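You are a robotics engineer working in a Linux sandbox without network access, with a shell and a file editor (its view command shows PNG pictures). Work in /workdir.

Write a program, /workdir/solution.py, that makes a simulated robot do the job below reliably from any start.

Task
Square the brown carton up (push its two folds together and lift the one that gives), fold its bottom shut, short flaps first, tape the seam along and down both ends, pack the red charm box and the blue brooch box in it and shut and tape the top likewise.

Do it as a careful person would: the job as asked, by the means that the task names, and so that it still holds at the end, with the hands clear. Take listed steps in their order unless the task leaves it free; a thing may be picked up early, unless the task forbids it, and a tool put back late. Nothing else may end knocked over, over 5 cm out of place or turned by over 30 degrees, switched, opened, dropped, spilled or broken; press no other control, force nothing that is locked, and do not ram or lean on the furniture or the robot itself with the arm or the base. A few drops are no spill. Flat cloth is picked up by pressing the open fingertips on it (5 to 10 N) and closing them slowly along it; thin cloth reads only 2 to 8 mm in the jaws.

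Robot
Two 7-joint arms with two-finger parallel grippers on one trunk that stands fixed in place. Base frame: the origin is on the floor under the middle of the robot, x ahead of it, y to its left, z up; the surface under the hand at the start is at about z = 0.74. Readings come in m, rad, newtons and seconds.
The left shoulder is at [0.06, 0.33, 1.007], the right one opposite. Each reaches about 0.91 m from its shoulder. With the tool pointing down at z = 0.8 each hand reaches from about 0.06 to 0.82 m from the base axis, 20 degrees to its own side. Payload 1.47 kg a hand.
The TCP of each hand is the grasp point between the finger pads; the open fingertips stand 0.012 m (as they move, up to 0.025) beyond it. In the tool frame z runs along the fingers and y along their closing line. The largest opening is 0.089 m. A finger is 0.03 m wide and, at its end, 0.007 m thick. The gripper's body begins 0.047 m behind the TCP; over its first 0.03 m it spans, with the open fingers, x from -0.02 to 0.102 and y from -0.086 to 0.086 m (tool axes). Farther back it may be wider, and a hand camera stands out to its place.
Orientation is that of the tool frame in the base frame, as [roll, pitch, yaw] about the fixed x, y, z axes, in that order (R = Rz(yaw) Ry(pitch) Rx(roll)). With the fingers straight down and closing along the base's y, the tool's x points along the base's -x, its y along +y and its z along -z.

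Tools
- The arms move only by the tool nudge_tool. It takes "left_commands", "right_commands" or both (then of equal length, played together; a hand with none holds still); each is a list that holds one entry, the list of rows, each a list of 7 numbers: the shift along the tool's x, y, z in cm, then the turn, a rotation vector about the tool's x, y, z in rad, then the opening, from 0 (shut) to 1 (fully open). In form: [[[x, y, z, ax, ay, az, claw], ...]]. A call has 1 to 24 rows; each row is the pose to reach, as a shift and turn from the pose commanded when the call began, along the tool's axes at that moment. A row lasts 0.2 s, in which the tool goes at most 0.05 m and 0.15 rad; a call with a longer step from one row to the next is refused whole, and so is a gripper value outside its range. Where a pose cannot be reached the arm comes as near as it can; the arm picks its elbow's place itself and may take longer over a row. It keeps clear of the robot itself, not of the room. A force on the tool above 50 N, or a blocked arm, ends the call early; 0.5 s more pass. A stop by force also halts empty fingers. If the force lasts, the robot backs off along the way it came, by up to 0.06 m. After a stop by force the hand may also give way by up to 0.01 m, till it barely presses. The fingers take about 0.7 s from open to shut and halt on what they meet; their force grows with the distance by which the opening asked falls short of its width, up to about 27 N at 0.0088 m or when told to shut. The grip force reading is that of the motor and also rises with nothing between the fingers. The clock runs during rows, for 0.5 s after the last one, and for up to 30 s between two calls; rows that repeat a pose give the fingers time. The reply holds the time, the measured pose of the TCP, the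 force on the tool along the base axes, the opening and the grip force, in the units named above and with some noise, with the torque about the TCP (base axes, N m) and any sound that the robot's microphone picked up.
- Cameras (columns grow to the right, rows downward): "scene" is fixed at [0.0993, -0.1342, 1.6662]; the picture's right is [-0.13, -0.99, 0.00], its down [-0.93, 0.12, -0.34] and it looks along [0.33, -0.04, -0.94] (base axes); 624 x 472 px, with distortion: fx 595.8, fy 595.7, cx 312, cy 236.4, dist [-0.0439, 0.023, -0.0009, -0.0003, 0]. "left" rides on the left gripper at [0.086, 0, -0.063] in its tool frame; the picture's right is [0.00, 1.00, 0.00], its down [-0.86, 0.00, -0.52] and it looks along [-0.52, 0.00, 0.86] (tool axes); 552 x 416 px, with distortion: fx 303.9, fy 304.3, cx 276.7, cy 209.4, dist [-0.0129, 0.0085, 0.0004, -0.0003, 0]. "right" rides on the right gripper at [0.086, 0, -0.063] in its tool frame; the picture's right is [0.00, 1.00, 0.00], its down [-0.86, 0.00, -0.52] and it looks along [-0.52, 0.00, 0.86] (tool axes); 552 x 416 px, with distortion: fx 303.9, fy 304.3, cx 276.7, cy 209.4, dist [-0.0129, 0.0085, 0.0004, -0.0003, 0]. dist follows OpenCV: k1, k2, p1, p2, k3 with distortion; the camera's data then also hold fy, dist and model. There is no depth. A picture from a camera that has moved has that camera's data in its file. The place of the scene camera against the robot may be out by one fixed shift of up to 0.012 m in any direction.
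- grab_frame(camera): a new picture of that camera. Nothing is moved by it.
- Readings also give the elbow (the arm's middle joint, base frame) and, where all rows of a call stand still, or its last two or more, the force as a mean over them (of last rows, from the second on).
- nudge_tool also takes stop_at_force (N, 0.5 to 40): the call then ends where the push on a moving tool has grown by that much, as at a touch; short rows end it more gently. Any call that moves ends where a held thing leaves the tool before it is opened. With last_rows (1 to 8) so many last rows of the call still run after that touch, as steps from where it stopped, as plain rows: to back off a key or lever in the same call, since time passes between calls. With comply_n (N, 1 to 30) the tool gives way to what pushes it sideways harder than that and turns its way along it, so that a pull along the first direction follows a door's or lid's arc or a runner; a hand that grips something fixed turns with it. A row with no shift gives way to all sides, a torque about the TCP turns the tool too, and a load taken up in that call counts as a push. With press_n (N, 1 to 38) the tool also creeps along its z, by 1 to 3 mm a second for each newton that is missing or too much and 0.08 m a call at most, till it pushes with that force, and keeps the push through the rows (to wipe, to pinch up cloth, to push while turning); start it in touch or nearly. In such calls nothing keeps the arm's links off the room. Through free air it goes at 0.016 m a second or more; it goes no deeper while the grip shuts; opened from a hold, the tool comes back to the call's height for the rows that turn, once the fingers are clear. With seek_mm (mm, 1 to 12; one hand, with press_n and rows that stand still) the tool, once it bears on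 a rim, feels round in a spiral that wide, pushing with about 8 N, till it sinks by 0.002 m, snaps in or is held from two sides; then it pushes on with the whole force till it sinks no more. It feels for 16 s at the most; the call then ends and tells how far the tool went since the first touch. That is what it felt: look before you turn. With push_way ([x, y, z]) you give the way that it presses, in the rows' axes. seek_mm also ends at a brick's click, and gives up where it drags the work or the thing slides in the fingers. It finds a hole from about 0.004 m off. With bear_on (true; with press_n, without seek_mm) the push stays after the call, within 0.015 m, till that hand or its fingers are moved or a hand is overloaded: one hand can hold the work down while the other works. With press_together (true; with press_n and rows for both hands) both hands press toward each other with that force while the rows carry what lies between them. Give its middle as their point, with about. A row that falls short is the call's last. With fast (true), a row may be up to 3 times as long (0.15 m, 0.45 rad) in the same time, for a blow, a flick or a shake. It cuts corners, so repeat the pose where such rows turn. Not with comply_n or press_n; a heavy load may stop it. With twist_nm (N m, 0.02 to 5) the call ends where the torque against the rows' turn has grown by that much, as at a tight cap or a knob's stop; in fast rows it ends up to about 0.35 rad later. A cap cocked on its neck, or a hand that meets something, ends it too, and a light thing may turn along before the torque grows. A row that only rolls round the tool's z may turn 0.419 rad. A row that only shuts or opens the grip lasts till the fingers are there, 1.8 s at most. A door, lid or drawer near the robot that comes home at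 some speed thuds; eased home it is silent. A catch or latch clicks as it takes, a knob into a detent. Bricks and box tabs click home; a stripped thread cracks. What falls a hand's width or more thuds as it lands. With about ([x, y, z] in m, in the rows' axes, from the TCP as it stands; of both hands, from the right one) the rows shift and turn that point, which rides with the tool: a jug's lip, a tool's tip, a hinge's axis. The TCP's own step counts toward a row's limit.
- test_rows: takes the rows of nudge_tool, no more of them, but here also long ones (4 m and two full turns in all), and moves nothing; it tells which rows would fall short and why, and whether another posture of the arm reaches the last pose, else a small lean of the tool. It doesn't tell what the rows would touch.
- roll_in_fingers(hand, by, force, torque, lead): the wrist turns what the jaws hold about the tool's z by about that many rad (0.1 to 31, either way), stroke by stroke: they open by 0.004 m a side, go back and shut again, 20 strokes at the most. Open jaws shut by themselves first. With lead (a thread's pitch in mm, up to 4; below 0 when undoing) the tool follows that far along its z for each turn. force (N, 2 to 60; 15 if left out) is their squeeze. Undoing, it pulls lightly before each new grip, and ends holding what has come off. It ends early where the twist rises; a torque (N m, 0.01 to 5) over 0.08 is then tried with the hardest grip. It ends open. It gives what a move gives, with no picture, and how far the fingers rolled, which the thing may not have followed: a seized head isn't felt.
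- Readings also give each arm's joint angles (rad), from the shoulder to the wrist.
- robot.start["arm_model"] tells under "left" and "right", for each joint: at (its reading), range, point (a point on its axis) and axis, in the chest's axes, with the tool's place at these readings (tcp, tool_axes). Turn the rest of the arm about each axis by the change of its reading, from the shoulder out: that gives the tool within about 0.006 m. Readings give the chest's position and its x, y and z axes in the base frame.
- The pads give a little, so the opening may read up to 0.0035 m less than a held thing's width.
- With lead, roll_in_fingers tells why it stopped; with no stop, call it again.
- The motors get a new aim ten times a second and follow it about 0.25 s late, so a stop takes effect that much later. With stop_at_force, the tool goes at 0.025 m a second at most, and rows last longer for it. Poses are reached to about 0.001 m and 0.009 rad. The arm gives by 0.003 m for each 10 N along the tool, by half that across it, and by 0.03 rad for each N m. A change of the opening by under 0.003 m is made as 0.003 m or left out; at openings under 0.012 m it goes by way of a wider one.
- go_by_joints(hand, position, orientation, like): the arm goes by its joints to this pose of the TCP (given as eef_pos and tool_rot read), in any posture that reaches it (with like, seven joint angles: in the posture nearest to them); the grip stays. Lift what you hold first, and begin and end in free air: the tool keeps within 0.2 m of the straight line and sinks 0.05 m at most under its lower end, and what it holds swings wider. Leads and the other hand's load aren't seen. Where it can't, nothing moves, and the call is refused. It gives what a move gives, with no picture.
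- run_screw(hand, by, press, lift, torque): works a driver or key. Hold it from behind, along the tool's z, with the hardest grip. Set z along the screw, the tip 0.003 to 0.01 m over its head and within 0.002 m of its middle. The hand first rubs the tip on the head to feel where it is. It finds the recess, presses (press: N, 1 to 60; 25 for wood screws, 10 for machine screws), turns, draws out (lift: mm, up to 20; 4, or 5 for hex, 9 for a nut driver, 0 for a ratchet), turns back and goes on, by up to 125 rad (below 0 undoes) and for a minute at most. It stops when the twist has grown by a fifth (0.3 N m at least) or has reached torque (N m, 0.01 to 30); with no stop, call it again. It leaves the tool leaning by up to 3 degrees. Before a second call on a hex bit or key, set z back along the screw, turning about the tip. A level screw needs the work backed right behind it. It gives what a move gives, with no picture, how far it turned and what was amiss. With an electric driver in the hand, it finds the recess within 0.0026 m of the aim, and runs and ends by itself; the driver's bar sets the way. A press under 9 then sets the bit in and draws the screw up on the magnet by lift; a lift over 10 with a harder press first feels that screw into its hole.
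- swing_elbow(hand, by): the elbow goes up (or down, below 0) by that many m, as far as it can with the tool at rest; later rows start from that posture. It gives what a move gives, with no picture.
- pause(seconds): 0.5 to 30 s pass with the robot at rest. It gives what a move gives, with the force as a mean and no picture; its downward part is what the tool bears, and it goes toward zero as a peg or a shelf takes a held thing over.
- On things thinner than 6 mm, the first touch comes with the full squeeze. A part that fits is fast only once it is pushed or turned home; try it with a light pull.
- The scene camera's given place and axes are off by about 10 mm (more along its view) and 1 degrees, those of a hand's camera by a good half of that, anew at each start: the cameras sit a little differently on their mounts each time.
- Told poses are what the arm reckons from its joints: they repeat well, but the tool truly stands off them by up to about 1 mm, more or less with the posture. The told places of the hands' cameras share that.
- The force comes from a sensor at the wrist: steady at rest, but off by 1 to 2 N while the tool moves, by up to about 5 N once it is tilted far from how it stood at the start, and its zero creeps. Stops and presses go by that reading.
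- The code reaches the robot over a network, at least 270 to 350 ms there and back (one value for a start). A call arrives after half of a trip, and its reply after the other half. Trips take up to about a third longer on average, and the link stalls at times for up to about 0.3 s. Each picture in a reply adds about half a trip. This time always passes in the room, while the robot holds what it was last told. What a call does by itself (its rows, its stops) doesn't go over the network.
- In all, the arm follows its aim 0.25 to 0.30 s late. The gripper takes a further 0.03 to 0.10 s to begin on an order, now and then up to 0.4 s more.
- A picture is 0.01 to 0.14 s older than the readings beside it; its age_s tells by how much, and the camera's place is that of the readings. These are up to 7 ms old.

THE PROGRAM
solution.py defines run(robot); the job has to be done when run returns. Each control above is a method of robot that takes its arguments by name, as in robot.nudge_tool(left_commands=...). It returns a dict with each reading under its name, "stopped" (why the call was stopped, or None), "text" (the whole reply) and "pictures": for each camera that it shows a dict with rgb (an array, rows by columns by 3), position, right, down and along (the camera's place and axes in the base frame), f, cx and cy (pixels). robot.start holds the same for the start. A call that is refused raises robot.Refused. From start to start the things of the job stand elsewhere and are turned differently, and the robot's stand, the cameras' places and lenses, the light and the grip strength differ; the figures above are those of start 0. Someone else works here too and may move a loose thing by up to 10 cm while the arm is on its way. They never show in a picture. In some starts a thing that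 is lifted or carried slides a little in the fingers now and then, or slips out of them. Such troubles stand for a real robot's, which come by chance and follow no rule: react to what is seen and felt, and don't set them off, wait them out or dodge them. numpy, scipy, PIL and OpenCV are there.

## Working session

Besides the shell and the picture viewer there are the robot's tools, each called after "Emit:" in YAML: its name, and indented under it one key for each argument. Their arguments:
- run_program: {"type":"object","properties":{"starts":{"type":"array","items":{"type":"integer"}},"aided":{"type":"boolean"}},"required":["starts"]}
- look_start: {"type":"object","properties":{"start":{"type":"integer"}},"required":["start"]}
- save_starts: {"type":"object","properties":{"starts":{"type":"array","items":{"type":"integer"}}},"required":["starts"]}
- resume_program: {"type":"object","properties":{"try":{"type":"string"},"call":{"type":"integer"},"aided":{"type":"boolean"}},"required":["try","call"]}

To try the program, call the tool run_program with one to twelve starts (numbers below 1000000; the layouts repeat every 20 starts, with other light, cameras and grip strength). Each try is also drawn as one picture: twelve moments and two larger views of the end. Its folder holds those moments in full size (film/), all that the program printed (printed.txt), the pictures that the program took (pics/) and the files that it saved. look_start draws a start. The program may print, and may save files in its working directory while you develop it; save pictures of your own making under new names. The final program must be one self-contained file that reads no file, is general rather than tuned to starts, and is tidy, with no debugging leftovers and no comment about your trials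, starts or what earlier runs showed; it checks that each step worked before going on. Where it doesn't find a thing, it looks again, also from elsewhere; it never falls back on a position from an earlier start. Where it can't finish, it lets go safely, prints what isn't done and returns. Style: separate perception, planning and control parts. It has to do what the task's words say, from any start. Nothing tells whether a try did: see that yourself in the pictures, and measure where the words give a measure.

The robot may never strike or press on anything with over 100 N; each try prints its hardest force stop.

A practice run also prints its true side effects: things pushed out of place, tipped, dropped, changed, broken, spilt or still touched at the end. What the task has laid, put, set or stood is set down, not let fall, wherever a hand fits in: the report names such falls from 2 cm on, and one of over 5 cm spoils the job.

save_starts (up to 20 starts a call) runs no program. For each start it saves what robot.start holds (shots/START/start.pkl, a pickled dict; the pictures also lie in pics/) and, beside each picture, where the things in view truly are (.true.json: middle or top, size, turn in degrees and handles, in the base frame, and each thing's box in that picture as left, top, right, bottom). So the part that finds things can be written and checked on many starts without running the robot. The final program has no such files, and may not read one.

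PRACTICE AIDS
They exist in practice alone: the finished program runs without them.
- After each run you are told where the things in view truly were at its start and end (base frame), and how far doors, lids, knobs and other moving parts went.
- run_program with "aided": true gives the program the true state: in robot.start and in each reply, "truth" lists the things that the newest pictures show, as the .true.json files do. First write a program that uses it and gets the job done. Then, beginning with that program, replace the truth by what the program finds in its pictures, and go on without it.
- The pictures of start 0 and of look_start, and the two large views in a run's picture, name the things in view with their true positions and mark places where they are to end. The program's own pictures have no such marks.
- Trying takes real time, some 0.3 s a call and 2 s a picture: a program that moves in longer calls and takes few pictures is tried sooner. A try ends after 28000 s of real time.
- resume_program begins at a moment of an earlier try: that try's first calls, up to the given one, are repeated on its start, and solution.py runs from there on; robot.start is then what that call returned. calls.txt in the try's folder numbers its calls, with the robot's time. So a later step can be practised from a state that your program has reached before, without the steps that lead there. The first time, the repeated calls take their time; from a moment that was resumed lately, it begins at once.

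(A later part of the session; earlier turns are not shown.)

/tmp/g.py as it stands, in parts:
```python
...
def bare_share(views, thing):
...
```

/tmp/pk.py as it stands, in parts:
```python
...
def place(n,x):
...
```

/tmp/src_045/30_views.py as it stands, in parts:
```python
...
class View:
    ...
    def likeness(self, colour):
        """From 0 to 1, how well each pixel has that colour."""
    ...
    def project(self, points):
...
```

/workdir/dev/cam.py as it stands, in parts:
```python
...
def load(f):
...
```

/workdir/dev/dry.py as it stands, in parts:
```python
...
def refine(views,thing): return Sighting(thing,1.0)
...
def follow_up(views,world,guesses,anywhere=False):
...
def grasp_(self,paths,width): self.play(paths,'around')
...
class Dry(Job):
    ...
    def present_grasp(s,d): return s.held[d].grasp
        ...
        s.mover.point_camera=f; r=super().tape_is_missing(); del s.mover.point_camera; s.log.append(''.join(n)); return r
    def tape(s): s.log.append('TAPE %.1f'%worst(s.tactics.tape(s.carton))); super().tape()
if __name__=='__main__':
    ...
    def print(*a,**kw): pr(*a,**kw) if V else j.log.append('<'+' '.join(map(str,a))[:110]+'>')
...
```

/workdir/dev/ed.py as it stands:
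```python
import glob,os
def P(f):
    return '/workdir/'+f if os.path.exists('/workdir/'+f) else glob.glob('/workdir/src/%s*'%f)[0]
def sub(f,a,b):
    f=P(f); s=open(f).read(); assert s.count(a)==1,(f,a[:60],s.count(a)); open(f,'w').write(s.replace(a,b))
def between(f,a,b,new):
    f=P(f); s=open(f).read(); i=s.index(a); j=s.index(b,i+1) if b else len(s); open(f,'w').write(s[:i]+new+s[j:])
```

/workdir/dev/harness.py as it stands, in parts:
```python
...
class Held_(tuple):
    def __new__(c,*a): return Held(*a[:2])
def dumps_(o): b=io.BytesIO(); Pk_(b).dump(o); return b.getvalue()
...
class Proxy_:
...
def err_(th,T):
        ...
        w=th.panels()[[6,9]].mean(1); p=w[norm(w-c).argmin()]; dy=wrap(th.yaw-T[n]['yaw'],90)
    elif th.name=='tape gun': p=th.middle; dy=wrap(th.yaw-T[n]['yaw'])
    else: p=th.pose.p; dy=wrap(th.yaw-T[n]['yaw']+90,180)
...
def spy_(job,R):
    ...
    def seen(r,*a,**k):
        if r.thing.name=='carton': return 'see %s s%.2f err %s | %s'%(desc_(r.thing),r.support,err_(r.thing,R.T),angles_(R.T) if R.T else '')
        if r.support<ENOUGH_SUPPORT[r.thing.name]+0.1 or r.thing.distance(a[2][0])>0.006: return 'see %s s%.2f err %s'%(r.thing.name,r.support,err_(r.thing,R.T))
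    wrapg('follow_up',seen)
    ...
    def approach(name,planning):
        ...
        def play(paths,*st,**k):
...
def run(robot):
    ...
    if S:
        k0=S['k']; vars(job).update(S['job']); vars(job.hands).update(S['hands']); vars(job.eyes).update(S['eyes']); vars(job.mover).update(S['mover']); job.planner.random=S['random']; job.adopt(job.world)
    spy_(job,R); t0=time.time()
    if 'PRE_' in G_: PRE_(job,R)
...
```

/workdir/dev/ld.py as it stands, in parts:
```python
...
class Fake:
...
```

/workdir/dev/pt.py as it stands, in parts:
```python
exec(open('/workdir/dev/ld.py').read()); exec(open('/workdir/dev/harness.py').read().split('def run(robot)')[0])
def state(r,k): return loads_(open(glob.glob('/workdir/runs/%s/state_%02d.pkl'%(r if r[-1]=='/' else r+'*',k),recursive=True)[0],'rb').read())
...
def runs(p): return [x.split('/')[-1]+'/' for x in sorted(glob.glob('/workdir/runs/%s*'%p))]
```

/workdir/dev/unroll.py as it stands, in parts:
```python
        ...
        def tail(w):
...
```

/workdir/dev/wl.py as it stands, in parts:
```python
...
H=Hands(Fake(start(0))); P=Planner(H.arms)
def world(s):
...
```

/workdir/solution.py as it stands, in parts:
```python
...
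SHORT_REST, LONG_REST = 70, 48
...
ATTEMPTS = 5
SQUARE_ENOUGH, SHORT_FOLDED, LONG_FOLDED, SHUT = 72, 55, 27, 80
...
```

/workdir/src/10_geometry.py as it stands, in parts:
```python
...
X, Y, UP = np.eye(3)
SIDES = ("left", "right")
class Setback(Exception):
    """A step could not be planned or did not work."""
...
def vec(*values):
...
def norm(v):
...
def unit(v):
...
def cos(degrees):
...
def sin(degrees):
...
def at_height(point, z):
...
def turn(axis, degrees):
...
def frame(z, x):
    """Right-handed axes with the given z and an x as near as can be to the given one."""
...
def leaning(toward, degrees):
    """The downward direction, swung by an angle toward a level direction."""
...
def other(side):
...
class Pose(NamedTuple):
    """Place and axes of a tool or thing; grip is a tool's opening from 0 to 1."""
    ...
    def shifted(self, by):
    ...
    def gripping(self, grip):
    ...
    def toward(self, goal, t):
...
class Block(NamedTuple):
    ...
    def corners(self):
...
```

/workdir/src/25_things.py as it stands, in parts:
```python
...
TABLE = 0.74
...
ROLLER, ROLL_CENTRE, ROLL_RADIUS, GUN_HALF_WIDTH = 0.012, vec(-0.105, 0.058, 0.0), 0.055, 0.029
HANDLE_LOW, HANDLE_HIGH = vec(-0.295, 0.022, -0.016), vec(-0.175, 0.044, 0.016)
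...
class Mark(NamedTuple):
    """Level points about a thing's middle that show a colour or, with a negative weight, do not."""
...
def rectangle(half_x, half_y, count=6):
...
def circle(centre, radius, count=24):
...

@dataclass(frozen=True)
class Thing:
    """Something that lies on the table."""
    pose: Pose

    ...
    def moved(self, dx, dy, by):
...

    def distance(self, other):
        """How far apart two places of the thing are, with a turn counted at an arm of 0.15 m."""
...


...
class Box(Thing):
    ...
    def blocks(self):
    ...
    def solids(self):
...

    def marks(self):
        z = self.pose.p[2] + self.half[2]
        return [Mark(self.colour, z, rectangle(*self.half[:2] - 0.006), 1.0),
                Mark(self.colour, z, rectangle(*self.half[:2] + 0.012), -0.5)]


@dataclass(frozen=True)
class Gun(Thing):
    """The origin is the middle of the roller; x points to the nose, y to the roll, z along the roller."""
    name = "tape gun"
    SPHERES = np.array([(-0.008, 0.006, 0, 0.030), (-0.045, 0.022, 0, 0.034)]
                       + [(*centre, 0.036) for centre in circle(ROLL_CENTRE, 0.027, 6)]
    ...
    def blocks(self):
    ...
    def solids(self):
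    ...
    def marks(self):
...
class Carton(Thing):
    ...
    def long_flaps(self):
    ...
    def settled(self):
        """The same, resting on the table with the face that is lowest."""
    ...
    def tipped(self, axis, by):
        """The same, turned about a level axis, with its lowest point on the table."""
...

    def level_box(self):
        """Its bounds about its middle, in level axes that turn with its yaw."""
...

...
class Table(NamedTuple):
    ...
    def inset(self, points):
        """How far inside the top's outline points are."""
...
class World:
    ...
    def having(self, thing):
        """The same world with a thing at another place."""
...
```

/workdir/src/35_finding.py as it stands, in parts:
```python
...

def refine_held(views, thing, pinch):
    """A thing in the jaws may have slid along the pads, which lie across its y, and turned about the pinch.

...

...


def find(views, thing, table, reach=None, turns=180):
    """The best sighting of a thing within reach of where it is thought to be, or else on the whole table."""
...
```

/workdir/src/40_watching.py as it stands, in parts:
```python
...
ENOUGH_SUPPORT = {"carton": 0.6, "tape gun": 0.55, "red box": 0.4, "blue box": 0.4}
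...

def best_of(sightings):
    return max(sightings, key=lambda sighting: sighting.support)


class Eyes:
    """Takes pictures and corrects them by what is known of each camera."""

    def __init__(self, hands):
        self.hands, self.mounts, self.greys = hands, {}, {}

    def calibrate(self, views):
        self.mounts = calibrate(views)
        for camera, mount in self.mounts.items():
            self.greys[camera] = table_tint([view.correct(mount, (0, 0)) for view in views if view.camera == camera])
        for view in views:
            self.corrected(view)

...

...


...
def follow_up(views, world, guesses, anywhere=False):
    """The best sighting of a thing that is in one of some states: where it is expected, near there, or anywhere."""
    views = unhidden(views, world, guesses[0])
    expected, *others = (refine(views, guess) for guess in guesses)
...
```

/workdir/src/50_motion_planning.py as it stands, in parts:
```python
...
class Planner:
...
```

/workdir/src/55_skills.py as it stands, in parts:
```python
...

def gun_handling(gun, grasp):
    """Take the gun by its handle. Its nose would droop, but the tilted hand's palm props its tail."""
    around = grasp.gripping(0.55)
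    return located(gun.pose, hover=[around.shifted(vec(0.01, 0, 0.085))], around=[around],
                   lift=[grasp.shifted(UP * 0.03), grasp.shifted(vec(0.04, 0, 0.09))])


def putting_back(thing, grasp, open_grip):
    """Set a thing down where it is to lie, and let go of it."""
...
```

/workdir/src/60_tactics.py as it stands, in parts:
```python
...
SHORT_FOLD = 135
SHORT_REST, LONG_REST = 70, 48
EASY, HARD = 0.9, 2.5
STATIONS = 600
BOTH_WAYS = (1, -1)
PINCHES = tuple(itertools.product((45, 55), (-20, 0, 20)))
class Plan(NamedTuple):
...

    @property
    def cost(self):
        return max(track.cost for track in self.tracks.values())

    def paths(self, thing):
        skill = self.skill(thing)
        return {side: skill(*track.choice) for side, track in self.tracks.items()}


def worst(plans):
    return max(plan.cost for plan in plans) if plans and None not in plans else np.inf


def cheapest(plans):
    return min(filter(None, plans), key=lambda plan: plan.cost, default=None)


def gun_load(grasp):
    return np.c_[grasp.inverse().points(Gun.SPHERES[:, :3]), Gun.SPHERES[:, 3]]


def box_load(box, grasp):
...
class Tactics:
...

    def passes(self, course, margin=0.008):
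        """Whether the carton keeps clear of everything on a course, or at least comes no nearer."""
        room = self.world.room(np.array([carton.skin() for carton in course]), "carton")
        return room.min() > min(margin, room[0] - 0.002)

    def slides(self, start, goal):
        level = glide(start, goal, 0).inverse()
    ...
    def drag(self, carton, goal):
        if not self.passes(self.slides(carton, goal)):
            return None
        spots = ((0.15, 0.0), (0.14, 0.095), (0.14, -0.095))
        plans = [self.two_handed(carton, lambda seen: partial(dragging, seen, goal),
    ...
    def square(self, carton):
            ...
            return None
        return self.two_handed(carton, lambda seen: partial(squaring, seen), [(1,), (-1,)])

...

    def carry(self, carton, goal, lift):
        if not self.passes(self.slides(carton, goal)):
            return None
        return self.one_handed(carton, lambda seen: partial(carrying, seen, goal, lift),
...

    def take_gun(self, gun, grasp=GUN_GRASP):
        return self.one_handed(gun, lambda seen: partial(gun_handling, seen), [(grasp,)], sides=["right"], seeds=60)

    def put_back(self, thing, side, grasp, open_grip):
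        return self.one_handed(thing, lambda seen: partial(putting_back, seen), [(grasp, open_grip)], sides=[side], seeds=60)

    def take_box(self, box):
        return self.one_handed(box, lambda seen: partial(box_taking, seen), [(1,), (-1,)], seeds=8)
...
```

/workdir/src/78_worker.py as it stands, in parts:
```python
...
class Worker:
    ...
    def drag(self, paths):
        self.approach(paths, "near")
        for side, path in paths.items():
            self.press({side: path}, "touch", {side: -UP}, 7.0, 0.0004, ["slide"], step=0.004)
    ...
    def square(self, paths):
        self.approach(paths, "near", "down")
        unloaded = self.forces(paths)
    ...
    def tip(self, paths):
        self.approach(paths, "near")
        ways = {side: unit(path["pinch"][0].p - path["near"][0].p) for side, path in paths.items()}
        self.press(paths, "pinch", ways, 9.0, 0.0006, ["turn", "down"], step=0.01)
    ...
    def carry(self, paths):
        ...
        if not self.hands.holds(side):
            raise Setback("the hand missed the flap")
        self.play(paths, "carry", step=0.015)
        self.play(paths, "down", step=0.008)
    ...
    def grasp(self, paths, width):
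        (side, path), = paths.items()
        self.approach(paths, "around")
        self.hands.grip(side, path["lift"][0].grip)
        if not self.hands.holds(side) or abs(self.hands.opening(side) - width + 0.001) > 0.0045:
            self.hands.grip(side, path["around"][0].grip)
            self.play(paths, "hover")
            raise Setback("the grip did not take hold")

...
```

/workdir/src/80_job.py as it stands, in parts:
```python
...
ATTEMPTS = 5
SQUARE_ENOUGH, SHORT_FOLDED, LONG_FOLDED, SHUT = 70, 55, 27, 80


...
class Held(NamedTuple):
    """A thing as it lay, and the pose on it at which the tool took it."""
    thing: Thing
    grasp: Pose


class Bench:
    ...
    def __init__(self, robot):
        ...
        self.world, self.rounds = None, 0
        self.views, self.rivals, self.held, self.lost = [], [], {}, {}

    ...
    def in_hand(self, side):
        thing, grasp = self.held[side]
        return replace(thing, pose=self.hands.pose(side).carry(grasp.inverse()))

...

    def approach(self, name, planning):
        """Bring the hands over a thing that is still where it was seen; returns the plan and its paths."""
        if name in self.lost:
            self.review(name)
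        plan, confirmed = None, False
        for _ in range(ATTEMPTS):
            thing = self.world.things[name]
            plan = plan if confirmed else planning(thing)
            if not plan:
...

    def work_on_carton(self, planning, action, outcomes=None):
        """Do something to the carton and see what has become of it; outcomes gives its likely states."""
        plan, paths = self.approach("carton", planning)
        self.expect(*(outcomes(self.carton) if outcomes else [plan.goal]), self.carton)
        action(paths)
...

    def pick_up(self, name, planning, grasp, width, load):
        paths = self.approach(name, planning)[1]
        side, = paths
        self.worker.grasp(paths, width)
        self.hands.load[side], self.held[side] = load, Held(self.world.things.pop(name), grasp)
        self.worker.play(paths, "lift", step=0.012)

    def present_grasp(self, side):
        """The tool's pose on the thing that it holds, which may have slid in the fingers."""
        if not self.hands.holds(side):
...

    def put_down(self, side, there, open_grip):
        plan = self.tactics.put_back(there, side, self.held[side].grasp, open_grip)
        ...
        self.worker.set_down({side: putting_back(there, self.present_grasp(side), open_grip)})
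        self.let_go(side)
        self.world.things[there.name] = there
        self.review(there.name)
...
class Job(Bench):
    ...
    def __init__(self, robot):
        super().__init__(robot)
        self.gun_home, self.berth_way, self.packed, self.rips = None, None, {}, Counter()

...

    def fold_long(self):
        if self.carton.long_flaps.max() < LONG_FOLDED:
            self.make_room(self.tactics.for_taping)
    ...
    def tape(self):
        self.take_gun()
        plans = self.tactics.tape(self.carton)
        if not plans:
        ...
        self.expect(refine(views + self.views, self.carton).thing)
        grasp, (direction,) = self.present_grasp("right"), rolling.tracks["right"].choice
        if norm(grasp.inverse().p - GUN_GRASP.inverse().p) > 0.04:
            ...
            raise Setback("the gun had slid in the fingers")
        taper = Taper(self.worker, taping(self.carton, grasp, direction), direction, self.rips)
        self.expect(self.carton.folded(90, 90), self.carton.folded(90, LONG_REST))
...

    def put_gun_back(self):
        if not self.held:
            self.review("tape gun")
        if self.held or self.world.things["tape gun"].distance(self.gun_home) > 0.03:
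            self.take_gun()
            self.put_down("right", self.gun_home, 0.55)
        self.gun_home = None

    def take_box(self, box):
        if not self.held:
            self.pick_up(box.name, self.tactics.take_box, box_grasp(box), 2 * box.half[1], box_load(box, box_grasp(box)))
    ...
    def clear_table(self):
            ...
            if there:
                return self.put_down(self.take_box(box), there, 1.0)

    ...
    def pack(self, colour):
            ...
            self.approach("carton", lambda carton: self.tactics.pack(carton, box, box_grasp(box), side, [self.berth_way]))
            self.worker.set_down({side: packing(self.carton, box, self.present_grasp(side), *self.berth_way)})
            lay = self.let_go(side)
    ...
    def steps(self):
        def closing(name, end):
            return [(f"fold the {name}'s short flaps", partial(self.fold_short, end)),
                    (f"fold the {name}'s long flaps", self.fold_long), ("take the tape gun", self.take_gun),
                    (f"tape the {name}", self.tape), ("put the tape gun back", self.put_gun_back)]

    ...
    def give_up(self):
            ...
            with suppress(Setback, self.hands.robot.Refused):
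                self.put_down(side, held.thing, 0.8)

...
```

```bash
cd /workdir && python3 - <<'E'
import sys; sys.path.insert(0,'dev')
from ed import *
# things
sub('25','''    def distance(self, other):''','''    def upsets(self):
        """The other ways in which it may have come to rest after a fall or a knock."""
        return []

    def distance(self, other):''')
sub('25','''    @property
    def middle(self):
        return self.pose.points(vec(-0.1415, 0.0505, 0))

''','''    @property
    def upper_side(self):
        """Which end of the roller is up, or 0 while it stands."""
        return int(np.round(self.pose.R[2, 2]))

    def upsets(self):
        """On either side, on its roller and on its roll."""
        rests = ((0, 0, GUN_HALF_WIDTH), (180, 0, GUN_HALF_WIDTH), (90, -6.6, ROLLER), (-90, -21, 0.147))
        return [Gun(Pose(at_height(self.pose.p, TABLE + z), turn(UP, self.yaw) @ turn(Y, pitch) @ turn(X, roll)))
                for roll, pitch, z in rests]

    def skin(self):
        return np.concatenate([block.corners() for block in self.blocks()])

    def tilted(self, axis, by):
        """The same, turned about one of its own axes, round the edge that stays on the table."""
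        R = turn(self.pose.R @ axis, by)
        pivot = min(self.skin(), key=lambda corner: R[2] @ corner)
        return Gun(Pose(pivot + R @ (self.pose.p - pivot), R @ self.pose.R))

''')
between('25','''    def marks(self):
        z = self.pose.p[2]
        handle''','''

@dataclass(frozen=True)
class Carton''','''    def marks(self):
        def mark(colour, local, above, weight):
            points = local @ self.pose.R.T @ turn(UP, self.yaw)
            return Mark(colour, self.pose.p[2] + points[:, 2].mean() + above, points[:, :2], weight)

        handle = mark("red", np.linspace((-0.285, 0.033, 0), (-0.185, 0.033, 0), 12), 0.012, 0.4)
        if not self.upper_side:
            return [handle, mark("orange", ROLL_CENTRE + rectangle(0.03, 0.014) @ (X, UP), 0.045, 0.6)]
        return [handle, mark("orange", circle(ROLL_CENTRE, 0.046), 0.024, 0.4),
                mark("red", circle(ROLL_CENTRE, 0.028), 0.024, 0.2)]
''')
sub('25','''    def level_box(self):''','''    def upsets(self):
        return [self.tipped(axis, by).settled() for axis in self.pose.R.T[:2] for by in (90, -90) if self.upper_end]

    def level_box(self):''')
sub('dev/harness.py','p=th.middle;','p=th.pose.points(vec(-0.1415,0.0505,0));')
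# finding
sub('35','''def refine_held(''','''def bare_share(views, thing):
    """The share of a thing's silhouette in which the pictures show the bare table."""
    bare = []
    for view in views:
        covered = np.zeros(view.clear.shape, np.uint8)
        for solid in thing.solids():
            cv2.fillConvexPoly(covered, cv2.convexHull(np.int32(view.project(solid.vertices))), 1)
        bare.append(view.likeness("grey")[cv2.erode(covered, np.ones((5, 5))) * view.clear > 0])
    return np.concatenate(bare).sum() / (1 + sum(map(len, bare)))


def refine_held(''')
between('40','def best_of','class Eyes','')
between('40','''    views = unhidden(views, world, guesses[0])''',None,'''    def best_of(sightings):
        return max(sightings, key=lambda s: s.support - 4 * bare_share(views, s.thing) + 0.04 * (s is sightings[0]))

    def doubtful(sighting):
        return sighting.support < ENOUGH_SUPPORT[sighting.thing.name] + 0.15

    views = unhidden(views, world, guesses[0])
    best = best_of([refine(views, guess) for guess in guesses])
    if doubtful(best):
        best = best_of([find(views, guess, world.table, 0.13, 60) for guess in guesses])
    if anywhere and doubtful(best):
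        best = best_of([best] + [find(views, guess, world.table) for guess in guesses + guesses[0].upsets()])
    return best


''')
# skills
sub('55','''def putting_back(''','''def righting_course(gun, goal):
    """A fallen gun on its way to a goal: if it stands it is tilted over there, else it is hung up by its tail."""
    if gun.upper_side:
        rise, fall = ([end.tilted(Y, by * end.upper_side) for by in (0, 15, 30, 45, 65, 88)] for end in (gun, goal))
    else:
        rise, fall = [gun], [goal.tilted(X, by * np.sign(gun.pose.R[2, 1])) for by in (35, 52, 70, 88)]
    across = [Gun(rise[-1].pose.toward(fall[-1].pose, t).shifted(UP * 0.03)) for t in np.linspace(0, 1, 6)]
    return rise + across + fall[::-1]


def righting(course, camera):
    """Lead a fallen gun along its course: by the roll, or by the tail, where it swings in the jaws by its weight."""
    def by_tail(pose):
        nose, across, _ = pose.R.T
        down = leaning(unit(at_height(nose, 0)), np.interp(-nose[2], sin(vec(0, 45, 65, 85)), (0, 35, 35, 0)))
        return Pose(pose.points(vec(-0.276, 0.033, 0)), frame(down, np.cross(across, UP) * camera))

    def by_roll(pose):
        up = Y * np.sign(course[0].pose.R[2, 1])
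        return pose.carry(Pose(ROLL_CENTRE + up * 0.03, frame(-up, X * camera)))

    hand, grip = (by_tail, 0.55) if course[0].upper_side else (by_roll, 1.0)
    first, *holds, last = (hand(gun.pose) for gun in course)
    around, free = first.gripping(grip), last.gripping(grip)
    return dict(hover=[around.shifted(-around.R[:, 2] * 0.085)], near=[around],
                carry=[hold.shifted(UP * 0.003) for hold in holds], down=[last], release=[free],
                leave=[free.shifted(-free.R[:, 2] * 0.085)])


def putting_back(''')
sub('55','around=[around],\n                   lift=[grasp','near=[around],\n                   lift=[grasp')
sub('55','around=[around],\n                   lift=[hold','near=[around],\n                   lift=[hold')
# tactics
between('60','    def passes(','    def slides','''    def passes(self, course, margin=0.008):
        """Whether a thing keeps clear of everything on a course, or at least comes no nearer."""
        room = self.world.room(np.array([thing.skin() for thing in course]), course[0].name)
        return room.min() > min(margin, room[0] - 0.002)

''')
sub('60','''        if not self.passes(self.slides(carton, goal)):
            return None
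        return self.one_handed(''','''        if carton.long_flaps.max() > LONG_FOLDED:
            return cheapest(self.tip(carton, axis, 0, goal) for axis in (0, 1))
        if not self.passes(self.slides(carton, goal)):
            return None
        return self.one_handed(''')
sub('60','''    def carry(self, carton, goal, lift):
''','''    def carry(self, carton, goal, lift):
        """By a long flap while they stand, else between both hands."""
''')
between('60','    def take_gun(','    def put_back','''    def take_gun(self, gun):
        if gun.upper_side < 1:
            return None
        return self.one_handed(gun, lambda seen: partial(gun_taking, seen), [()], sides=["right"], seeds=60)

    def right_gun(self, gun, home):
        """Lay a fallen gun near its home so that it can be taken or, if it stands, at least on its side."""
        def lay(goal):
            if self.world.table.inset(goal.skin()).min() < -0.02 or not self.passes(righting_course(gun, goal), 0.015):
                return None
            return self.one_handed(gun, lambda seen: partial(righting, righting_course(seen, goal)), EITHER, goal, seeds=16)

        shifts = sorted(itertools.product(np.linspace(-0.12, 0.12, 7), repeat=2), key=norm)
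        handy = filter(self.take_gun, (home.moved(*shift, by) for shift in shifts for by in (0, 25, -25)))
        anyhow = (side.moved(*shift, 0) for shift in shifts for place in (home, gun) for side in place.upsets()[:2])
        return next(filter(None, map(lay, handy if gun.upper_side else itertools.chain(handy, anyhow))), None)

''')
sub('60','BOTH_WAYS = (1, -1)','BOTH_WAYS, EITHER = (1, -1), ((1,), (-1,))')
s=open(P('60')).read().replace('[(1,), (-1,)]','EITHER'); open(P('60'),'w').write(s)
sub('60','SHORT_REST, LONG_REST = 70, 48','SHORT_REST, LONG_REST = 70, 48\nSQUARE_ENOUGH, SHORT_FOLDED, LONG_FOLDED, SHUT = 70, 55, 27, 80')
sub('80','SQUARE_ENOUGH, SHORT_FOLDED, LONG_FOLDED, SHUT = 70, 55, 27, 80\n','')
between('55','def gun_handling','def righting_course','''def gun_taking(gun):
    """Take the gun by its handle. Its nose would droop, but the tilted hand's palm props its tail."""
    around = GUN_GRASP.gripping(0.55)
    return located(gun.pose, hover=[around.shifted(vec(0.01, 0, 0.085))], near=[around],
                   lift=[GUN_GRASP.shifted(UP * 0.03), GUN_GRASP.shifted(vec(0.04, 0, 0.09))])


''')
# worker
s=open(P('78')).read()
s=s.replace('        self.approach(paths, "near")\n','').replace('self.approach(paths, "near", "down")','self.approach(paths, "down")').replace('        self.approach(paths, "around")\n','').replace('path["around"]','path["near"]')
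s=s.replace('self.play(paths, "carry", step=0.015)','self.play(paths, "carry", step=0.015, patience=0)').replace('the hand missed the flap','the grip did not take hold')
open(P('78'),'w').write(s)
# job
sub('80','''    def work_on_carton(self, planning, action, outcomes=None):
        """Do something to the carton and see what has become of it; outcomes gives its likely states."""
        plan, paths = self.approach("carton", planning)
''','''    def close_in(self, name, planning):
        """Go on till the hands all but touch the thing, and take a last look."""
        plan, paths = self.approach(name, planning)
        self.worker.approach(paths, "near")
        thing = self.world.things[name]
        sighting = follow_up(self.look("scene", *paths), self.world, [thing])
        if sighting.support < 0.2 or sighting.thing.distance(thing) > 0.015:
            self.worker.approach(paths, "hover")
            raise Setback(f"the {name} has moved")
        return plan, paths

    def work_on_carton(self, planning, action, outcomes=None):
        """Do something to the carton and see what has become of it; outcomes gives its likely states."""
        plan, paths = self.close_in("carton", planning)
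''')
sub('80','paths = self.approach(name, planning)[1]','paths = self.close_in(name, planning)[1]')
between('80','    def take_gun(','    def tape(','''    def right_gun(self):
        plan, paths = self.close_in("tape gun", lambda gun: self.tactics.right_gun(gun, self.gun_home or gun))
        self.world.things["tape gun"] = plan.goal
        self.worker.carry(paths)

    def take_gun(self):
        if self.held:
            return
        for _ in range(3):
            self.review("tape gun")
            if self.tactics.take_gun(self.world.things["tape gun"]):
                break
            self.right_gun()
        self.pick_up("tape gun", self.tactics.take_gun, GUN_GRASP, HANDLE_HIGH[1] - HANDLE_LOW[1], gun_load(GUN_GRASP))
        self.mover.allowed["right"] = gun_is_safe

''')
E
grep -n "gun_handling\|\.middle\b" src/*.py dev/dry.py | cut -c1-100; cat dev/dry.py | head -70
```

```text
src/30_views.py:18:        self.middle = vec(picture["cx"], picture["cy"])
src/30_views.py:47:        K = np.array([[self.focal[0], 0, self.middle[0]], [0, self.focal[1], self
src/30_views.py:60:        return bent * self.focal + self.middle
src/60_tactics.py:163:            return there.blocks()[0].distance(self.world.middle)
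src/75_mover.py:7:        self.middle = vec(0.5, -0.1, TABLE)
src/75_mover.py:52:            eyes = (vec(0.36, self.middle[1] + out * y, z) for y, z in ((0.42, 1.
src/75_mover.py:53:            if not there(side) and any(self.point_camera(side, eye, self.middle +
src/80_job.py:38:        self.world, self.mover.blocks, self.mover.middle = world, world.blocks, wor
src/80_job.py:312:        for box in sorted(self.world.boxes, key=lambda box: box.blocks()[0].distan
# kinematic dry run of the real Job: python3 dev/dry.py <starts>  (start>=100: layout s%20 jittered)
exec(open('/workdir/dev/wl.py').read())
import traceback
V=os.environ.get('V')
class Kin:
    class Refused(Exception): pass
    def __init__(s,k):
        s.start=start(k%20); s.h=Hands(Fake(s.start)); s.q={d:s.h.joints(d) for d in SIDES}; s.cmd={d:s.h.pose(d) for d in SIDES}; s.n=0; s.gap=(1,0)
    def rep(s):
        s.n+=1; r=dict(text='heard: rip, snap',stopped=None)
        for d in SIDES:
            p=s.h.arms[d].pose(s.q[d]); r.update({d+'_eef_pos':p.p,d+'_tool_rot':Rotation.from_matrix(p.R).as_euler('xyz'),d+'_joint angles':s.q[d],d+'_opening':s.cmd[d].grip*JAW_SPAN})
        return r
    def pause(s,**k): return s.rep()
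    def go_by_joints(s,hand,like,**k): s.q[hand]=vec(*like); s.cmd[hand]=s.h.arms[hand].pose(s.q[hand],s.cmd[hand].grip); return s.rep()
    def nudge_tool(s,**k):
        for d in SIDES:
            c=s.cmd[d]
            for r in k.get(d+'_commands',[[]])[0]:
                p=c.carry(Pose(vec(*r[:3])/100,Rotation.from_rotvec(r[3:6]).as_matrix(),r[6])); s.q[d],_=s.h.arms[d].solve(p.p,p.R,s.q[d],3); s.cmd[d]=p
        return s.rep()
rng=np.random.default_rng(0)
def refine(views,thing): return Sighting(thing,1.0)
def tape_shown(*a): return [None]
def follow_up(views,world,guesses,anywhere=False):
    g=guesses[0]; return Sighting(g.moved(*rng.normal(size=3)*(0.003,0.003,1.0)) if len(guesses)>1 else g,1.0)
Hands.bear=lambda s,w,f,*a:f
Hands.holds=lambda s,d:bool(len(s.load[d])) or sys._getframe(1).f_code.co_name!='withdraw'
Eyes.look=lambda s,*c:[]
def grasp_(self,paths,width): self.play(paths,'around')
Worker.grasp=grasp_
def jitter(k):
    r=np.random.default_rng(k); W,_=world(k%20)
    if k<100: return W
    for n in list(W.things):
        for _ in range(200):
            t=W.things[n].moved(*r.normal(size=3)*{'carton':(0.02,0.03,25),'tape gun':(0.02,0.015,6)}.get(n,(0.04,0.04,60)))
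            c=np.concatenate([b.corners() for b in t.blocks()]); c=np.concatenate([(c[:,None]*a+c*(1-a)).reshape(-1,3) for a in (0,.17,.33,.5)])
            if W.room(c,n)>0.006 and W.table.inset(c).min()>(-0.02 if n=='carton' else 0.015): W.things[n]=t; break
    return W
class Dry(Job):
    def survey(s): list(s.tour()); s.adopt(jitter(s.k))
    def present_grasp(s,d): return s.held[d].grasp
    def is_inside(s,b): return True
    def approach(s,name,planning):
        plan,paths=super().approach(name,planning); f=getattr(plan.skill(s.world.things[name]),'func').__name__
        s.log.append('%s%s'%(f[:4],'' if plan.cost<1 else ' %.1f'%plan.cost)); 
        if V: print(s.log[-1],plan.goal and (plan.goal.pose.p,plan.goal.yaw),'%.0f'%(time.time()-t0),flush=True)
        return plan,paths
    def tape_is_missing(s):
        pc=s.mover.point_camera; n=[]
        def f(side,eye,t,*a): r=pc(side,eye,t,*a); n.append('y' if r else '.'); return r
        s.mover.point_camera=f; r=super().tape_is_missing(); del s.mover.point_camera; s.log.append(''.join(n)); return r
    def tape(s): s.log.append('TAPE %.1f'%worst(s.tactics.tape(s.carton))); super().tape()
if __name__=='__main__':
  for k in map(int,sys.argv[1:]):
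    R=Kin(k); j=Dry(R); j.k=k; j.log=[]; t0=time.time(); pr=print
    def print(*a,**kw): pr(*a,**kw) if V else j.log.append('<'+' '.join(map(str,a))[:110]+'>')
    try: j.do()
    except Exception: j.log.append(traceback.format_exc()[-700:])
    print=pr; print(k,'n%d %.0fs'%(R.n,time.time()-t0),*j.log,flush=True)
```

```bash
cd /workdir && export OMP_NUM_THREADS=1 OPENBLAS_NUM_THREADS=1 && python3 - <<'E'
import sys; sys.path.insert(0,'dev')
from ed import *
sub('80','''    """A thing as it lay, and the pose on it at which the tool took it."""
    thing: Thing
    grasp: Pose
''','''    """A thing as it lay, the pose on it at which the tool took it, and the opening that frees it."""
    thing: Thing
    grasp: Pose
    open_grip: float
''')
sub('80','self.views, self.rivals, self.held, self.lost = [], [], {}, {}','self.views, self.rivals, self.held, self.lost, self.homes = [], [], {}, {}, {}')
sub('80','''        thing, grasp = self.held[side]
''','''        thing, grasp, _ = self.held[side]
''')
sub('80','''    def approach(self, name, planning):
        """Bring the hands over a thing that is still where it was seen; returns the plan and its paths."""
        if name in self.lost:
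            self.review(name)
        plan, confirmed = None, False
        for _ in range(ATTEMPTS):
            thing = self.world.things[name]
''','''    def locate(self, name):
        if name in self.lost:
            self.review(name)
        return self.world.things[name]

    def approach(self, name, planning):
        """Bring the hands over a thing that is still where it was seen; returns the plan and its paths."""
        plan, confirmed = None, False
        for _ in range(ATTEMPTS):
            thing = self.locate(name)
''')
between('80','    def pick_up(','    def present_grasp','''    def pick_up(self, name, planning, grasp, width, load):
        paths = self.close_in(name, planning)[1]
        (side, path), = paths.items()
        self.worker.grasp(paths, width)
        self.hands.load[side], self.held[side] = load, Held(self.world.things.pop(name), grasp, path["near"][0].grip)
        self.homes.setdefault(name, self.held[side].thing)
        self.worker.play(paths, "lift", step=0.012)

''')
between('80','    def put_down(','        self.let_go(side)\n        self.world','''    def sound_grasp(self, side, leeway):
        """The present grasp; what has slid too far is put down, to be taken anew."""
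        grasp, held, palm = self.present_grasp(side), self.held[side], vec(0, 0, -0.1)
        if norm(grasp.points(palm) - held.grasp.points(palm)) > leeway:
            self.mover.stand_by(other(side))
            self.put_down(side, held.thing)
            raise Setback(f"the {held.thing.name} had slid in the fingers")
        return grasp

    def put_down(self, side, there):
        _, grasp, open_grip = self.held[side]
        plan = self.tactics.put_back(there, side, grasp, open_grip)
        if not plan:
            raise Setback(f"the place for the {there.name} is out of reach")
        self.mover.begin(plan, there)
        self.worker.set_down({side: putting_back(there, self.present_grasp(side), open_grip)})
''')
sub('80','self.gun_home, self.berth_way, self.packed, self.rips = None, None, {}, Counter()','self.berth_way, self.packed, self.rips = None, {}, Counter()')
sub('80','''    def fold_long(self):
''','''    def fold_long(self, end):
        self.fold_short(end)
''')
between('80','    def right_gun(','        plans = self.tactics.tape(','''    def right_gun(self):
        plan, paths = self.close_in(Gun.name, lambda gun: self.tactics.right_gun(gun, self.homes.get(Gun.name, gun)))
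        self.lost[Gun.name] = self.world.things[Gun.name] = plan.goal
        self.worker.carry(paths)

    def take_gun(self):
        if self.held:
            return
        for _ in range(3):
            if not self.tactics.take_gun(self.locate(Gun.name)):
                self.right_gun()
        self.pick_up(Gun.name, self.tactics.take_gun, GUN_GRASP, HANDLE_HIGH[1] - HANDLE_LOW[1], gun_load(GUN_GRASP))
        self.mover.allowed["right"] = gun_is_safe

    def tape(self, end):
        if self.carton.upper_end != end or not self.tactics.tape(self.carton):
            self.put_gun_back()
            self.fold_long(end)
            self.make_room(self.tactics.for_taping)
        self.take_gun()
''')
between('80','        grasp, (direction,) = self.present_grasp','        taper = Taper','''        grasp, (direction,) = self.sound_grasp("right", 0.025), rolling.tracks["right"].choice
''')
between('80','    def put_gun_back(','    def take_box','''    def put_gun_back(self):
        home = self.homes.get(Gun.name)
        if home and (self.held or not self.locate(Gun.name).lies_like(home)):
            self.take_gun()
            self.put_down("right", home)
            if not self.locate(Gun.name).lies_like(home):
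                raise Setback("the tape gun is not in its place")
        self.homes.pop(Gun.name, None)

''')
sub('25','''    def upsets(self):
        """On either''','''    def lies_like(self, other):
        return self.upper_side == other.upper_side and self.distance(other) < 0.04

    def upsets(self):
        """On either''')
sub('80','self.put_down(self.take_box(box), there, 1.0)','self.put_down(self.take_box(box), there)')
sub('80','self.put_down(side, held.thing, 0.8)','self.put_down(side, held.thing)')
sub('80','''            self.worker.set_down({side: packing(self.carton, box, self.present_grasp(side), *self.berth_way)})''','''            grasp = self.sound_grasp(side, 0.011)
            self.worker.set_down({side: packing(self.carton, box, grasp, *self.berth_way)})''')
sub('80','''self.fold_long), ("take''','''partial(self.fold_long, end)), ("take''')
sub('80','(f"tape the {name}", self.tape)','(f"tape the {name}", partial(self.tape, end))')
sub('dev/harness.py','return Held(*a[:2])','return Held(*a[:2],a[2] if len(a)>2 else 0.55 if a[0].name=="tape gun" else 1.0)')
sub('dev/harness.py',"job.planner.random=S['random']; job.adopt(job.world)","job.planner.random=S['random']; job.adopt(job.world)\n        if S['job'].get('gun_home'): job.homes['tape gun']=S['job']['gun_home']")
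sub('dev/harness.py',"        if r.thing.name=='carton': return 'see","        if __import__('sys')._getframe(2).f_code.co_name=='close_in': return 'last %s s%.2f d%.0f'%(r.thing.name,r.support,r.thing.distance(a[2][0])*1000)\n        if r.thing.name=='carton': return 'see")
sub('dev/harness.py',"return 'see %s s%.2f err %s'%(r.thing.name,r.support,err_(r.thing,R.T))","return 'see %s s%.2f err %s up %s at %s %.0f'%(r.thing.name,r.support,err_(r.thing,R.T),r.thing.pose.R[2].round(1),r.thing.pose.p[:2],r.thing.yaw)")
sub('dev/dry.py',"def grasp_(self,paths,width): self.play(paths,'around')","def grasp_(self,paths,width): pass")
E
cat > /tmp/g.py <<'E'
import sys; sys.path.insert(0,'/workdir/dev')
from pt import *
import time
rng=np.random.default_rng(0)
from collections import defaultdict
res=defaultdict(list)
for r in runs('052')[:8]:
    k=int(r.split('start')[1][:-1])
    try: S=state(r,5)
    except Exception: continue
    W=S['job']['world']; H=Hands(Fake({**start(k%20),**S['extra']})); P=Planner(H.arms); home=W.things['tape gun']
    for j in range(4):
      for _ in range(2):
        for _ in range(300):
            g=home.upsets()[j]; c=g.pose.points(ROLL_CENTRE); g=g.moved(0,0,rng.normal()*50); g=g.moved(*((c-g.pose.points(ROLL_CENTRE))[:2]+rng.normal(size=2)*0.07),0)
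            if W.table.inset(g.skin()).min()>-0.01 and W.room(g.skin(),'tape gun')>0.01: break
        T=Tactics(P,W.having(g)); t0=time.time()
        if T.take_gun(g): o='take'
        else:
            p=T.right_gun(g,home); o='NONE' if not p else '%s%s%.0f'%(list(p.tracks)[0][0],'T' if T.take_gun(p.goal) else 'x',p.goal.distance(home)*100)
        res[j].append('%s(%.0fs)'%(o,time.time()-t0))
for j in res: print(j,*res[j])
E
python3 /tmp/g.py
```

```text
0 take(0s) take(0s) rT0(0s) take(0s) rT0(0s) take(0s) take(0s) take(0s) take(0s) rT0(0s) take(0s) take(0s) take(0s) take(0s)
1 NONE(2s) rT4(0s) rT0(0s) rT0(0s) NONE(2s) rT0(0s) NONE(2s) NONE(2s) rT0(0s) rT0(0s) rT0(0s) rT0(0s) NONE(2s) NONE(2s)
2 NONE(2s) NONE(2s) rT11(0s) rT11(0s) rT7(0s) rT7(0s) rT6(0s) rT6(0s) rT7(0s) rT7(0s) rT11(0s) rT11(0s) rT6(0s) rT6(0s)
3 NONE(2s) rT4(0s) rT0(0s) rT0(0s) rT0(0s) rT0(0s) rT0(0s) rT0(0s) rT0(0s) rT0(0s) rT0(0s) rT0(0s) rT7(0s) rT7(0s)
```

```bash
cd /workdir && export OMP_NUM_THREADS=1 OPENBLAS_NUM_THREADS=1 && python3 - <<'E'
s=open('/tmp/g.py').read()
s=s.replace("            p=T.right_gun(g,home);","""            why=Counter(); ps=T.passes
            def passes(course,m):
                room=W.room(np.array([t.skin() for t in course]),'tape gun'); ok=ps(course,m); why['ok' if ok else 'at%d'%room.argmin()]+=1; return ok
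            T.passes=passes
            p=T.right_gun(g,home)
            if not p: print(r,j,g.pose.p[:2],round(g.yaw),'home',home.pose.p[:2],'cart',W.things['carton'].pose.p[:2],why.most_common(4))
           """).replace("for j in res: print(j,*res[j])","")
open('/tmp/g2.py','w').write(s)
E
python3 /tmp/g2.py
```

```text
052_start11/ 1 [ 0.735 -0.369] -20 home [ 0.716 -0.363] cart [ 0.592 -0.101] [('ok', 21), ('at11', 10), ('at12', 10), ('at13', 6)]
052_start11/ 2 [ 0.627 -0.41 ] -54 home [ 0.716 -0.363] cart [ 0.592 -0.101] [('ok', 107), ('at10', 43), ('at7', 5), ('at9', 4)]
052_start11/ 2 [ 0.855 -0.345] 15 home [ 0.716 -0.363] cart [ 0.592 -0.101] [('ok', 90), ('at10', 41), ('at5', 13), ('at7', 5)]
052_start11/ 3 [ 0.728 -0.339] -25 home [ 0.716 -0.363] cart [ 0.592 -0.101] [('at6', 75), ('at7', 48), ('ok', 25), ('at8', 16)]
052_start17/ 1 [ 0.715 -0.481] -72 home [ 0.647 -0.45 ] cart [ 0.507 -0.01 ] [('ok', 53), ('at12', 10), ('at11', 7), ('at13', 3)]
052_start18/ 1 [ 0.68  -0.546] -58 home [ 0.692 -0.508] cart [ 0.608 -0.095] [('ok', 37), ('at12', 23), ('at11', 10), ('at13', 1)]
052_start18/ 1 [ 0.657 -0.461] -4 home [ 0.692 -0.508] cart [ 0.608 -0.095] [('ok', 37), ('at12', 22), ('at11', 9), ('at10', 2)]
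052_start21/ 1 [ 0.876 -0.362] 36 home [ 0.806 -0.519] cart [ 0.549 -0.104] [('ok', 48), ('at9', 15), ('at10', 9), ('at17', 2)]
052_start21/ 1 [ 0.862 -0.448] 17 home [ 0.806 -0.519] cart [ 0.549 -0.104] [('ok', 57), ('at9', 6), ('at12', 4), ('at11', 4)]
```

```bash
cd /workdir && export OMP_NUM_THREADS=1 OPENBLAS_NUM_THREADS=1 && python3 - <<'E'
import sys; sys.path.insert(0,'dev')
from ed import *
sub('55','''        rise, fall = ([end.tilted(Y, by * end.upper_side) for by in (0, 15, 30, 45, 65, 88)] for end in (gun, goal))
''','''        angles, trail = (0, 15, 30, 45, 65, 88), -0.15 * gun.pose.R[:2, 0]
        rise = [gun.tilted(Y, by * gun.upper_side).moved(*trail * (1 - cos(by)), 0) for by in angles]
        fall = [goal.tilted(Y, by) for by in angles]
''')
between('60','''        shifts = sorted(itertools.product(np.linspace(-0.12''','    def put_back','''        shifts = sorted(itertools.product(np.linspace(-0.2, 0.08, 8), np.linspace(-0.12, 0.12, 7)), key=norm)
        goals = filter(self.take_gun, (home.moved(*shift, by) for shift in shifts for by in (0, 25, -25)))
        if gun.upper_side < 1:
            sides = home.upsets()[:2 + gun.upper_side]
            goals = itertools.chain(goals, (side.moved(*shift, by) for side in sides for shift in shifts[::2]
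                                            for by in range(0, 360, 45)))
        return next(filter(None, map(lay, goals)), None)

''')
sub('60','so that it can be taken or, if it stands, at least on its side."""','so that it can be taken, or else so that it is a step nearer to that."""')
E
python3 /tmp/g.py; python3 dev/mk.py from=051_start2:6 end=8 retry=1
```

```text
0 take(0s) take(0s) rT0(0s) take(0s) rT0(0s) take(0s) take(0s) take(0s) take(0s) rT0(0s) take(0s) take(0s) take(0s) take(0s)
1 rT4(0s) rT4(0s) rT4(0s) rT0(0s) rT0(0s) rT0(0s) rT4(0s) rT4(0s) rT0(0s) rT0(0s) rT0(0s) rT0(0s) NONE(3s) NONE(3s)
2 rT29(2s) rT29(2s) rT11(0s) rT11(0s) rT7(0s) rT7(0s) rT6(0s) rT6(0s) rT7(0s) rT7(0s) rT11(0s) rT11(0s) rT6(1s) rT6(1s)
3 NONE(2s) rT4(0s) rT0(0s) rT0(0s) rT0(0s) rT0(0s) rT0(0s) rT0(0s) rT0(0s) rT0(0s) rT0(0s) rT0(0s) rT7(0s) rT7(0s)
resume 051_start2 call 233
```

```bash
cd /workdir && cat > /tmp/e2.py <<'E'
def PRE_(job,R):
    H=job.hands; H.aim={s:H.pose(s).gripping(H.aim[s].grip) for s in SIDES}; R.n+=1
    job.recover()
E
grep -n "234 " runs/051_start2/log.txt | cut -c1-120; python3 dev/mk.py from=051_start2:6 end=8 retry=1 exp=/tmp/e2.py verb=carry,down,leave
```

```text
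28:   #234 go_by_joints stopped (right hand): the held thing left the tool; the commanded pose heard: thud
resume 051_start2 call 233
```

Emit:
resume_program:
  try: "051_start2"
  call: 234
  aided: true

```text
start 2: the program ran to its end; ended at 721 s after 136 calls; force stops 0; side effects: none; picture: runs/057_start2/film.png
truly, at the start (base frame, m): brown carton middle [0.363, -0.117, 0.742], turned -71.0 degrees; red charm box middle [0.615, 0.036, 0.755], turned 85.0 degrees; brown carton inside top [0.321, -0.131, 0.818], turned -71.0 degrees; blue brooch box middle [0.484, 0.072, 0.757], turned -131.0 degrees; brown carton back wall middle [0.412, -0.259, 0.751], turned to 178.0 degrees (shut 90.0, open 0.0); brown carton back top flap middle [0.496, -0.23, 0.751], turned to 0.0 degrees (shut 90.0, open 0.0); brown carton back bottom flap middle [0.327, -0.287, 0.751], turned to 0.0 degrees (shut 90.0, open 0.0); brown carton left top flap middle [0.434, -0.061, 0.748], turned to 0.0 degrees (shut 90.0, open 0.0); brown carton front top flap middle [0.447, -0.088, 0.742], turned to 0.0 degrees (shut 90.0, open 0.0); red tape gun middle [0.389, -0.503, 0.769], turned -1.0 degrees; carton leaflet middle [0.713, -0.245, 0.873], turned -94.0 degrees; brown carton left wall middle [0.354, -0.088, 0.748], turned to 2.0 degrees (shut 90.0, open 0.0); brown carton front bottom flap middle [0.279, -0.145, 0.742], turned to 0.0 degrees (shut 90.0, open 0.0); brown carton left bottom flap middle [0.273, -0.116, 0.748], turned to 0.0 degrees (shut 90.0, open 0.0)
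truly, at the end (base frame, m): brown carton middle [0.411, -0.104, 0.866], turned -153.0 degrees; red charm box middle [0.615, 0.036, 0.755], turned 85.0 degrees; brown carton inside top [0.446, -0.172, 0.911], turned -153.0 degrees; blue brooch box middle [0.484, 0.072, 0.757], turned -131.0 degrees; brown carton front bottom flap middle [0.428, -0.138, 0.917], turned to 90.1 degrees (shut 90.0, open 0.0); brown carton left bottom flap middle [0.503, -0.141, 0.913], turned to 89.9 degrees (shut 90.0, open 0.0); brown carton right bottom flap middle [0.382, -0.206, 0.913], turned to 89.9 degrees (shut 90.0, open 0.0); red tape gun middle [0.387, -0.503, 0.769], turned -1.0 degrees; brown carton back bottom flap middle [0.457, -0.209, 0.917], turned to 90.3 degrees (shut 90.0, open 0.0); brown carton left wall middle [0.538, -0.125, 0.866], turned to 87.4 degrees (shut 90.0, open 0.0); brown carton right wall middle [0.348, -0.222, 0.866], turned to 87.4 degrees (shut 90.0, open 0.0); brown carton back wall middle [0.475, -0.243, 0.866], turned to 92.6 degrees (shut 90.0, open 0.0)
truly, parts that move: brown carton back wall turns from 90 (shut) to 0 (open) degrees: 178 at the start, 86.7 to 178 on the way, 92.6 at the end; brown carton back top flap turns from 90 (shut) to 0 (open) degrees: 0 at the start, 0 to 2.3 on the way, 1.1 at the end; brown carton back bottom flap turns from 90 (shut) to 0 (open) degrees: 0 at the start, -2.3 to 90.3 on the way, 90.3 at the end; brown carton left top flap turns from 90 (shut) to 0 (open) degrees: 0 at the start, 0 to 0 on the way, -0 at the end; brown carton front top flap turns from 90 (shut) to 0 (open) degrees: 0 at the start, -1.1 to 0.8 on the way, 0.1 at the end; brown carton left wall turns from 90 (shut) to 0 (open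) degrees: 2 at the start, 2 to 93.3 on the way, 87.4 at the end; brown carton front bottom flap turns from 90 (shut) to 0 (open) degrees: 0 at the start, 0 to 90.7 on the way, 90.1 at the end; brown carton left bottom flap turns from 90 (shut) to 0 (open) degrees: 0 at the start, 0 to 138 on the way, 89.9 at the end
end #370 t=720 real 286
```

```bash
cd /workdir && grep -v "bear\| sk[0-9]* [0-9]" runs/057_start2/log.txt | cut -c1-150 | head -40
```

```text
   #243 see tape gun s0.91 err -2,1,0/-1.2 up [0. 0. 1.] at [ 0.609 -0.531] 32
[6] tape the bottom #243 t=490 real 14 cpu 1
   #264 at tape gun cost 1.10 {'r': ()} err -1,-0,0/1.3 
   #267 last tape gun s0.53 d2
   #288 held tape gun s0.53 d [  4.   0. -37.] [0.  7.4 0. ] err 1,2,-2/-8.6
   #329 nudge_tool  heard: snap
   #340 tape 1 ???
   #344 tape -1 ???
   #350 tape 0 yyyyyyyyyy
   #350 tape 1 yyy
   #350 tape -1 yyy
[7] put the tape gun back #350 t=683 real 246 cpu 3
   #358 held tape gun s0.61 d [ 10.   0. -49.] [ 0.  10.6 -0. ] err 2,1,-3/0.8
   #361 nudge_tool stopped in row 15 (right hand): the force on the tool changed by as mu
     #363 leave r F[-0.6 -0.1  0.5] e[ 0.  1. -2.] o48.6 sk87 B90,90,90,90 @411,-104
end #370 t=720 real 286
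```

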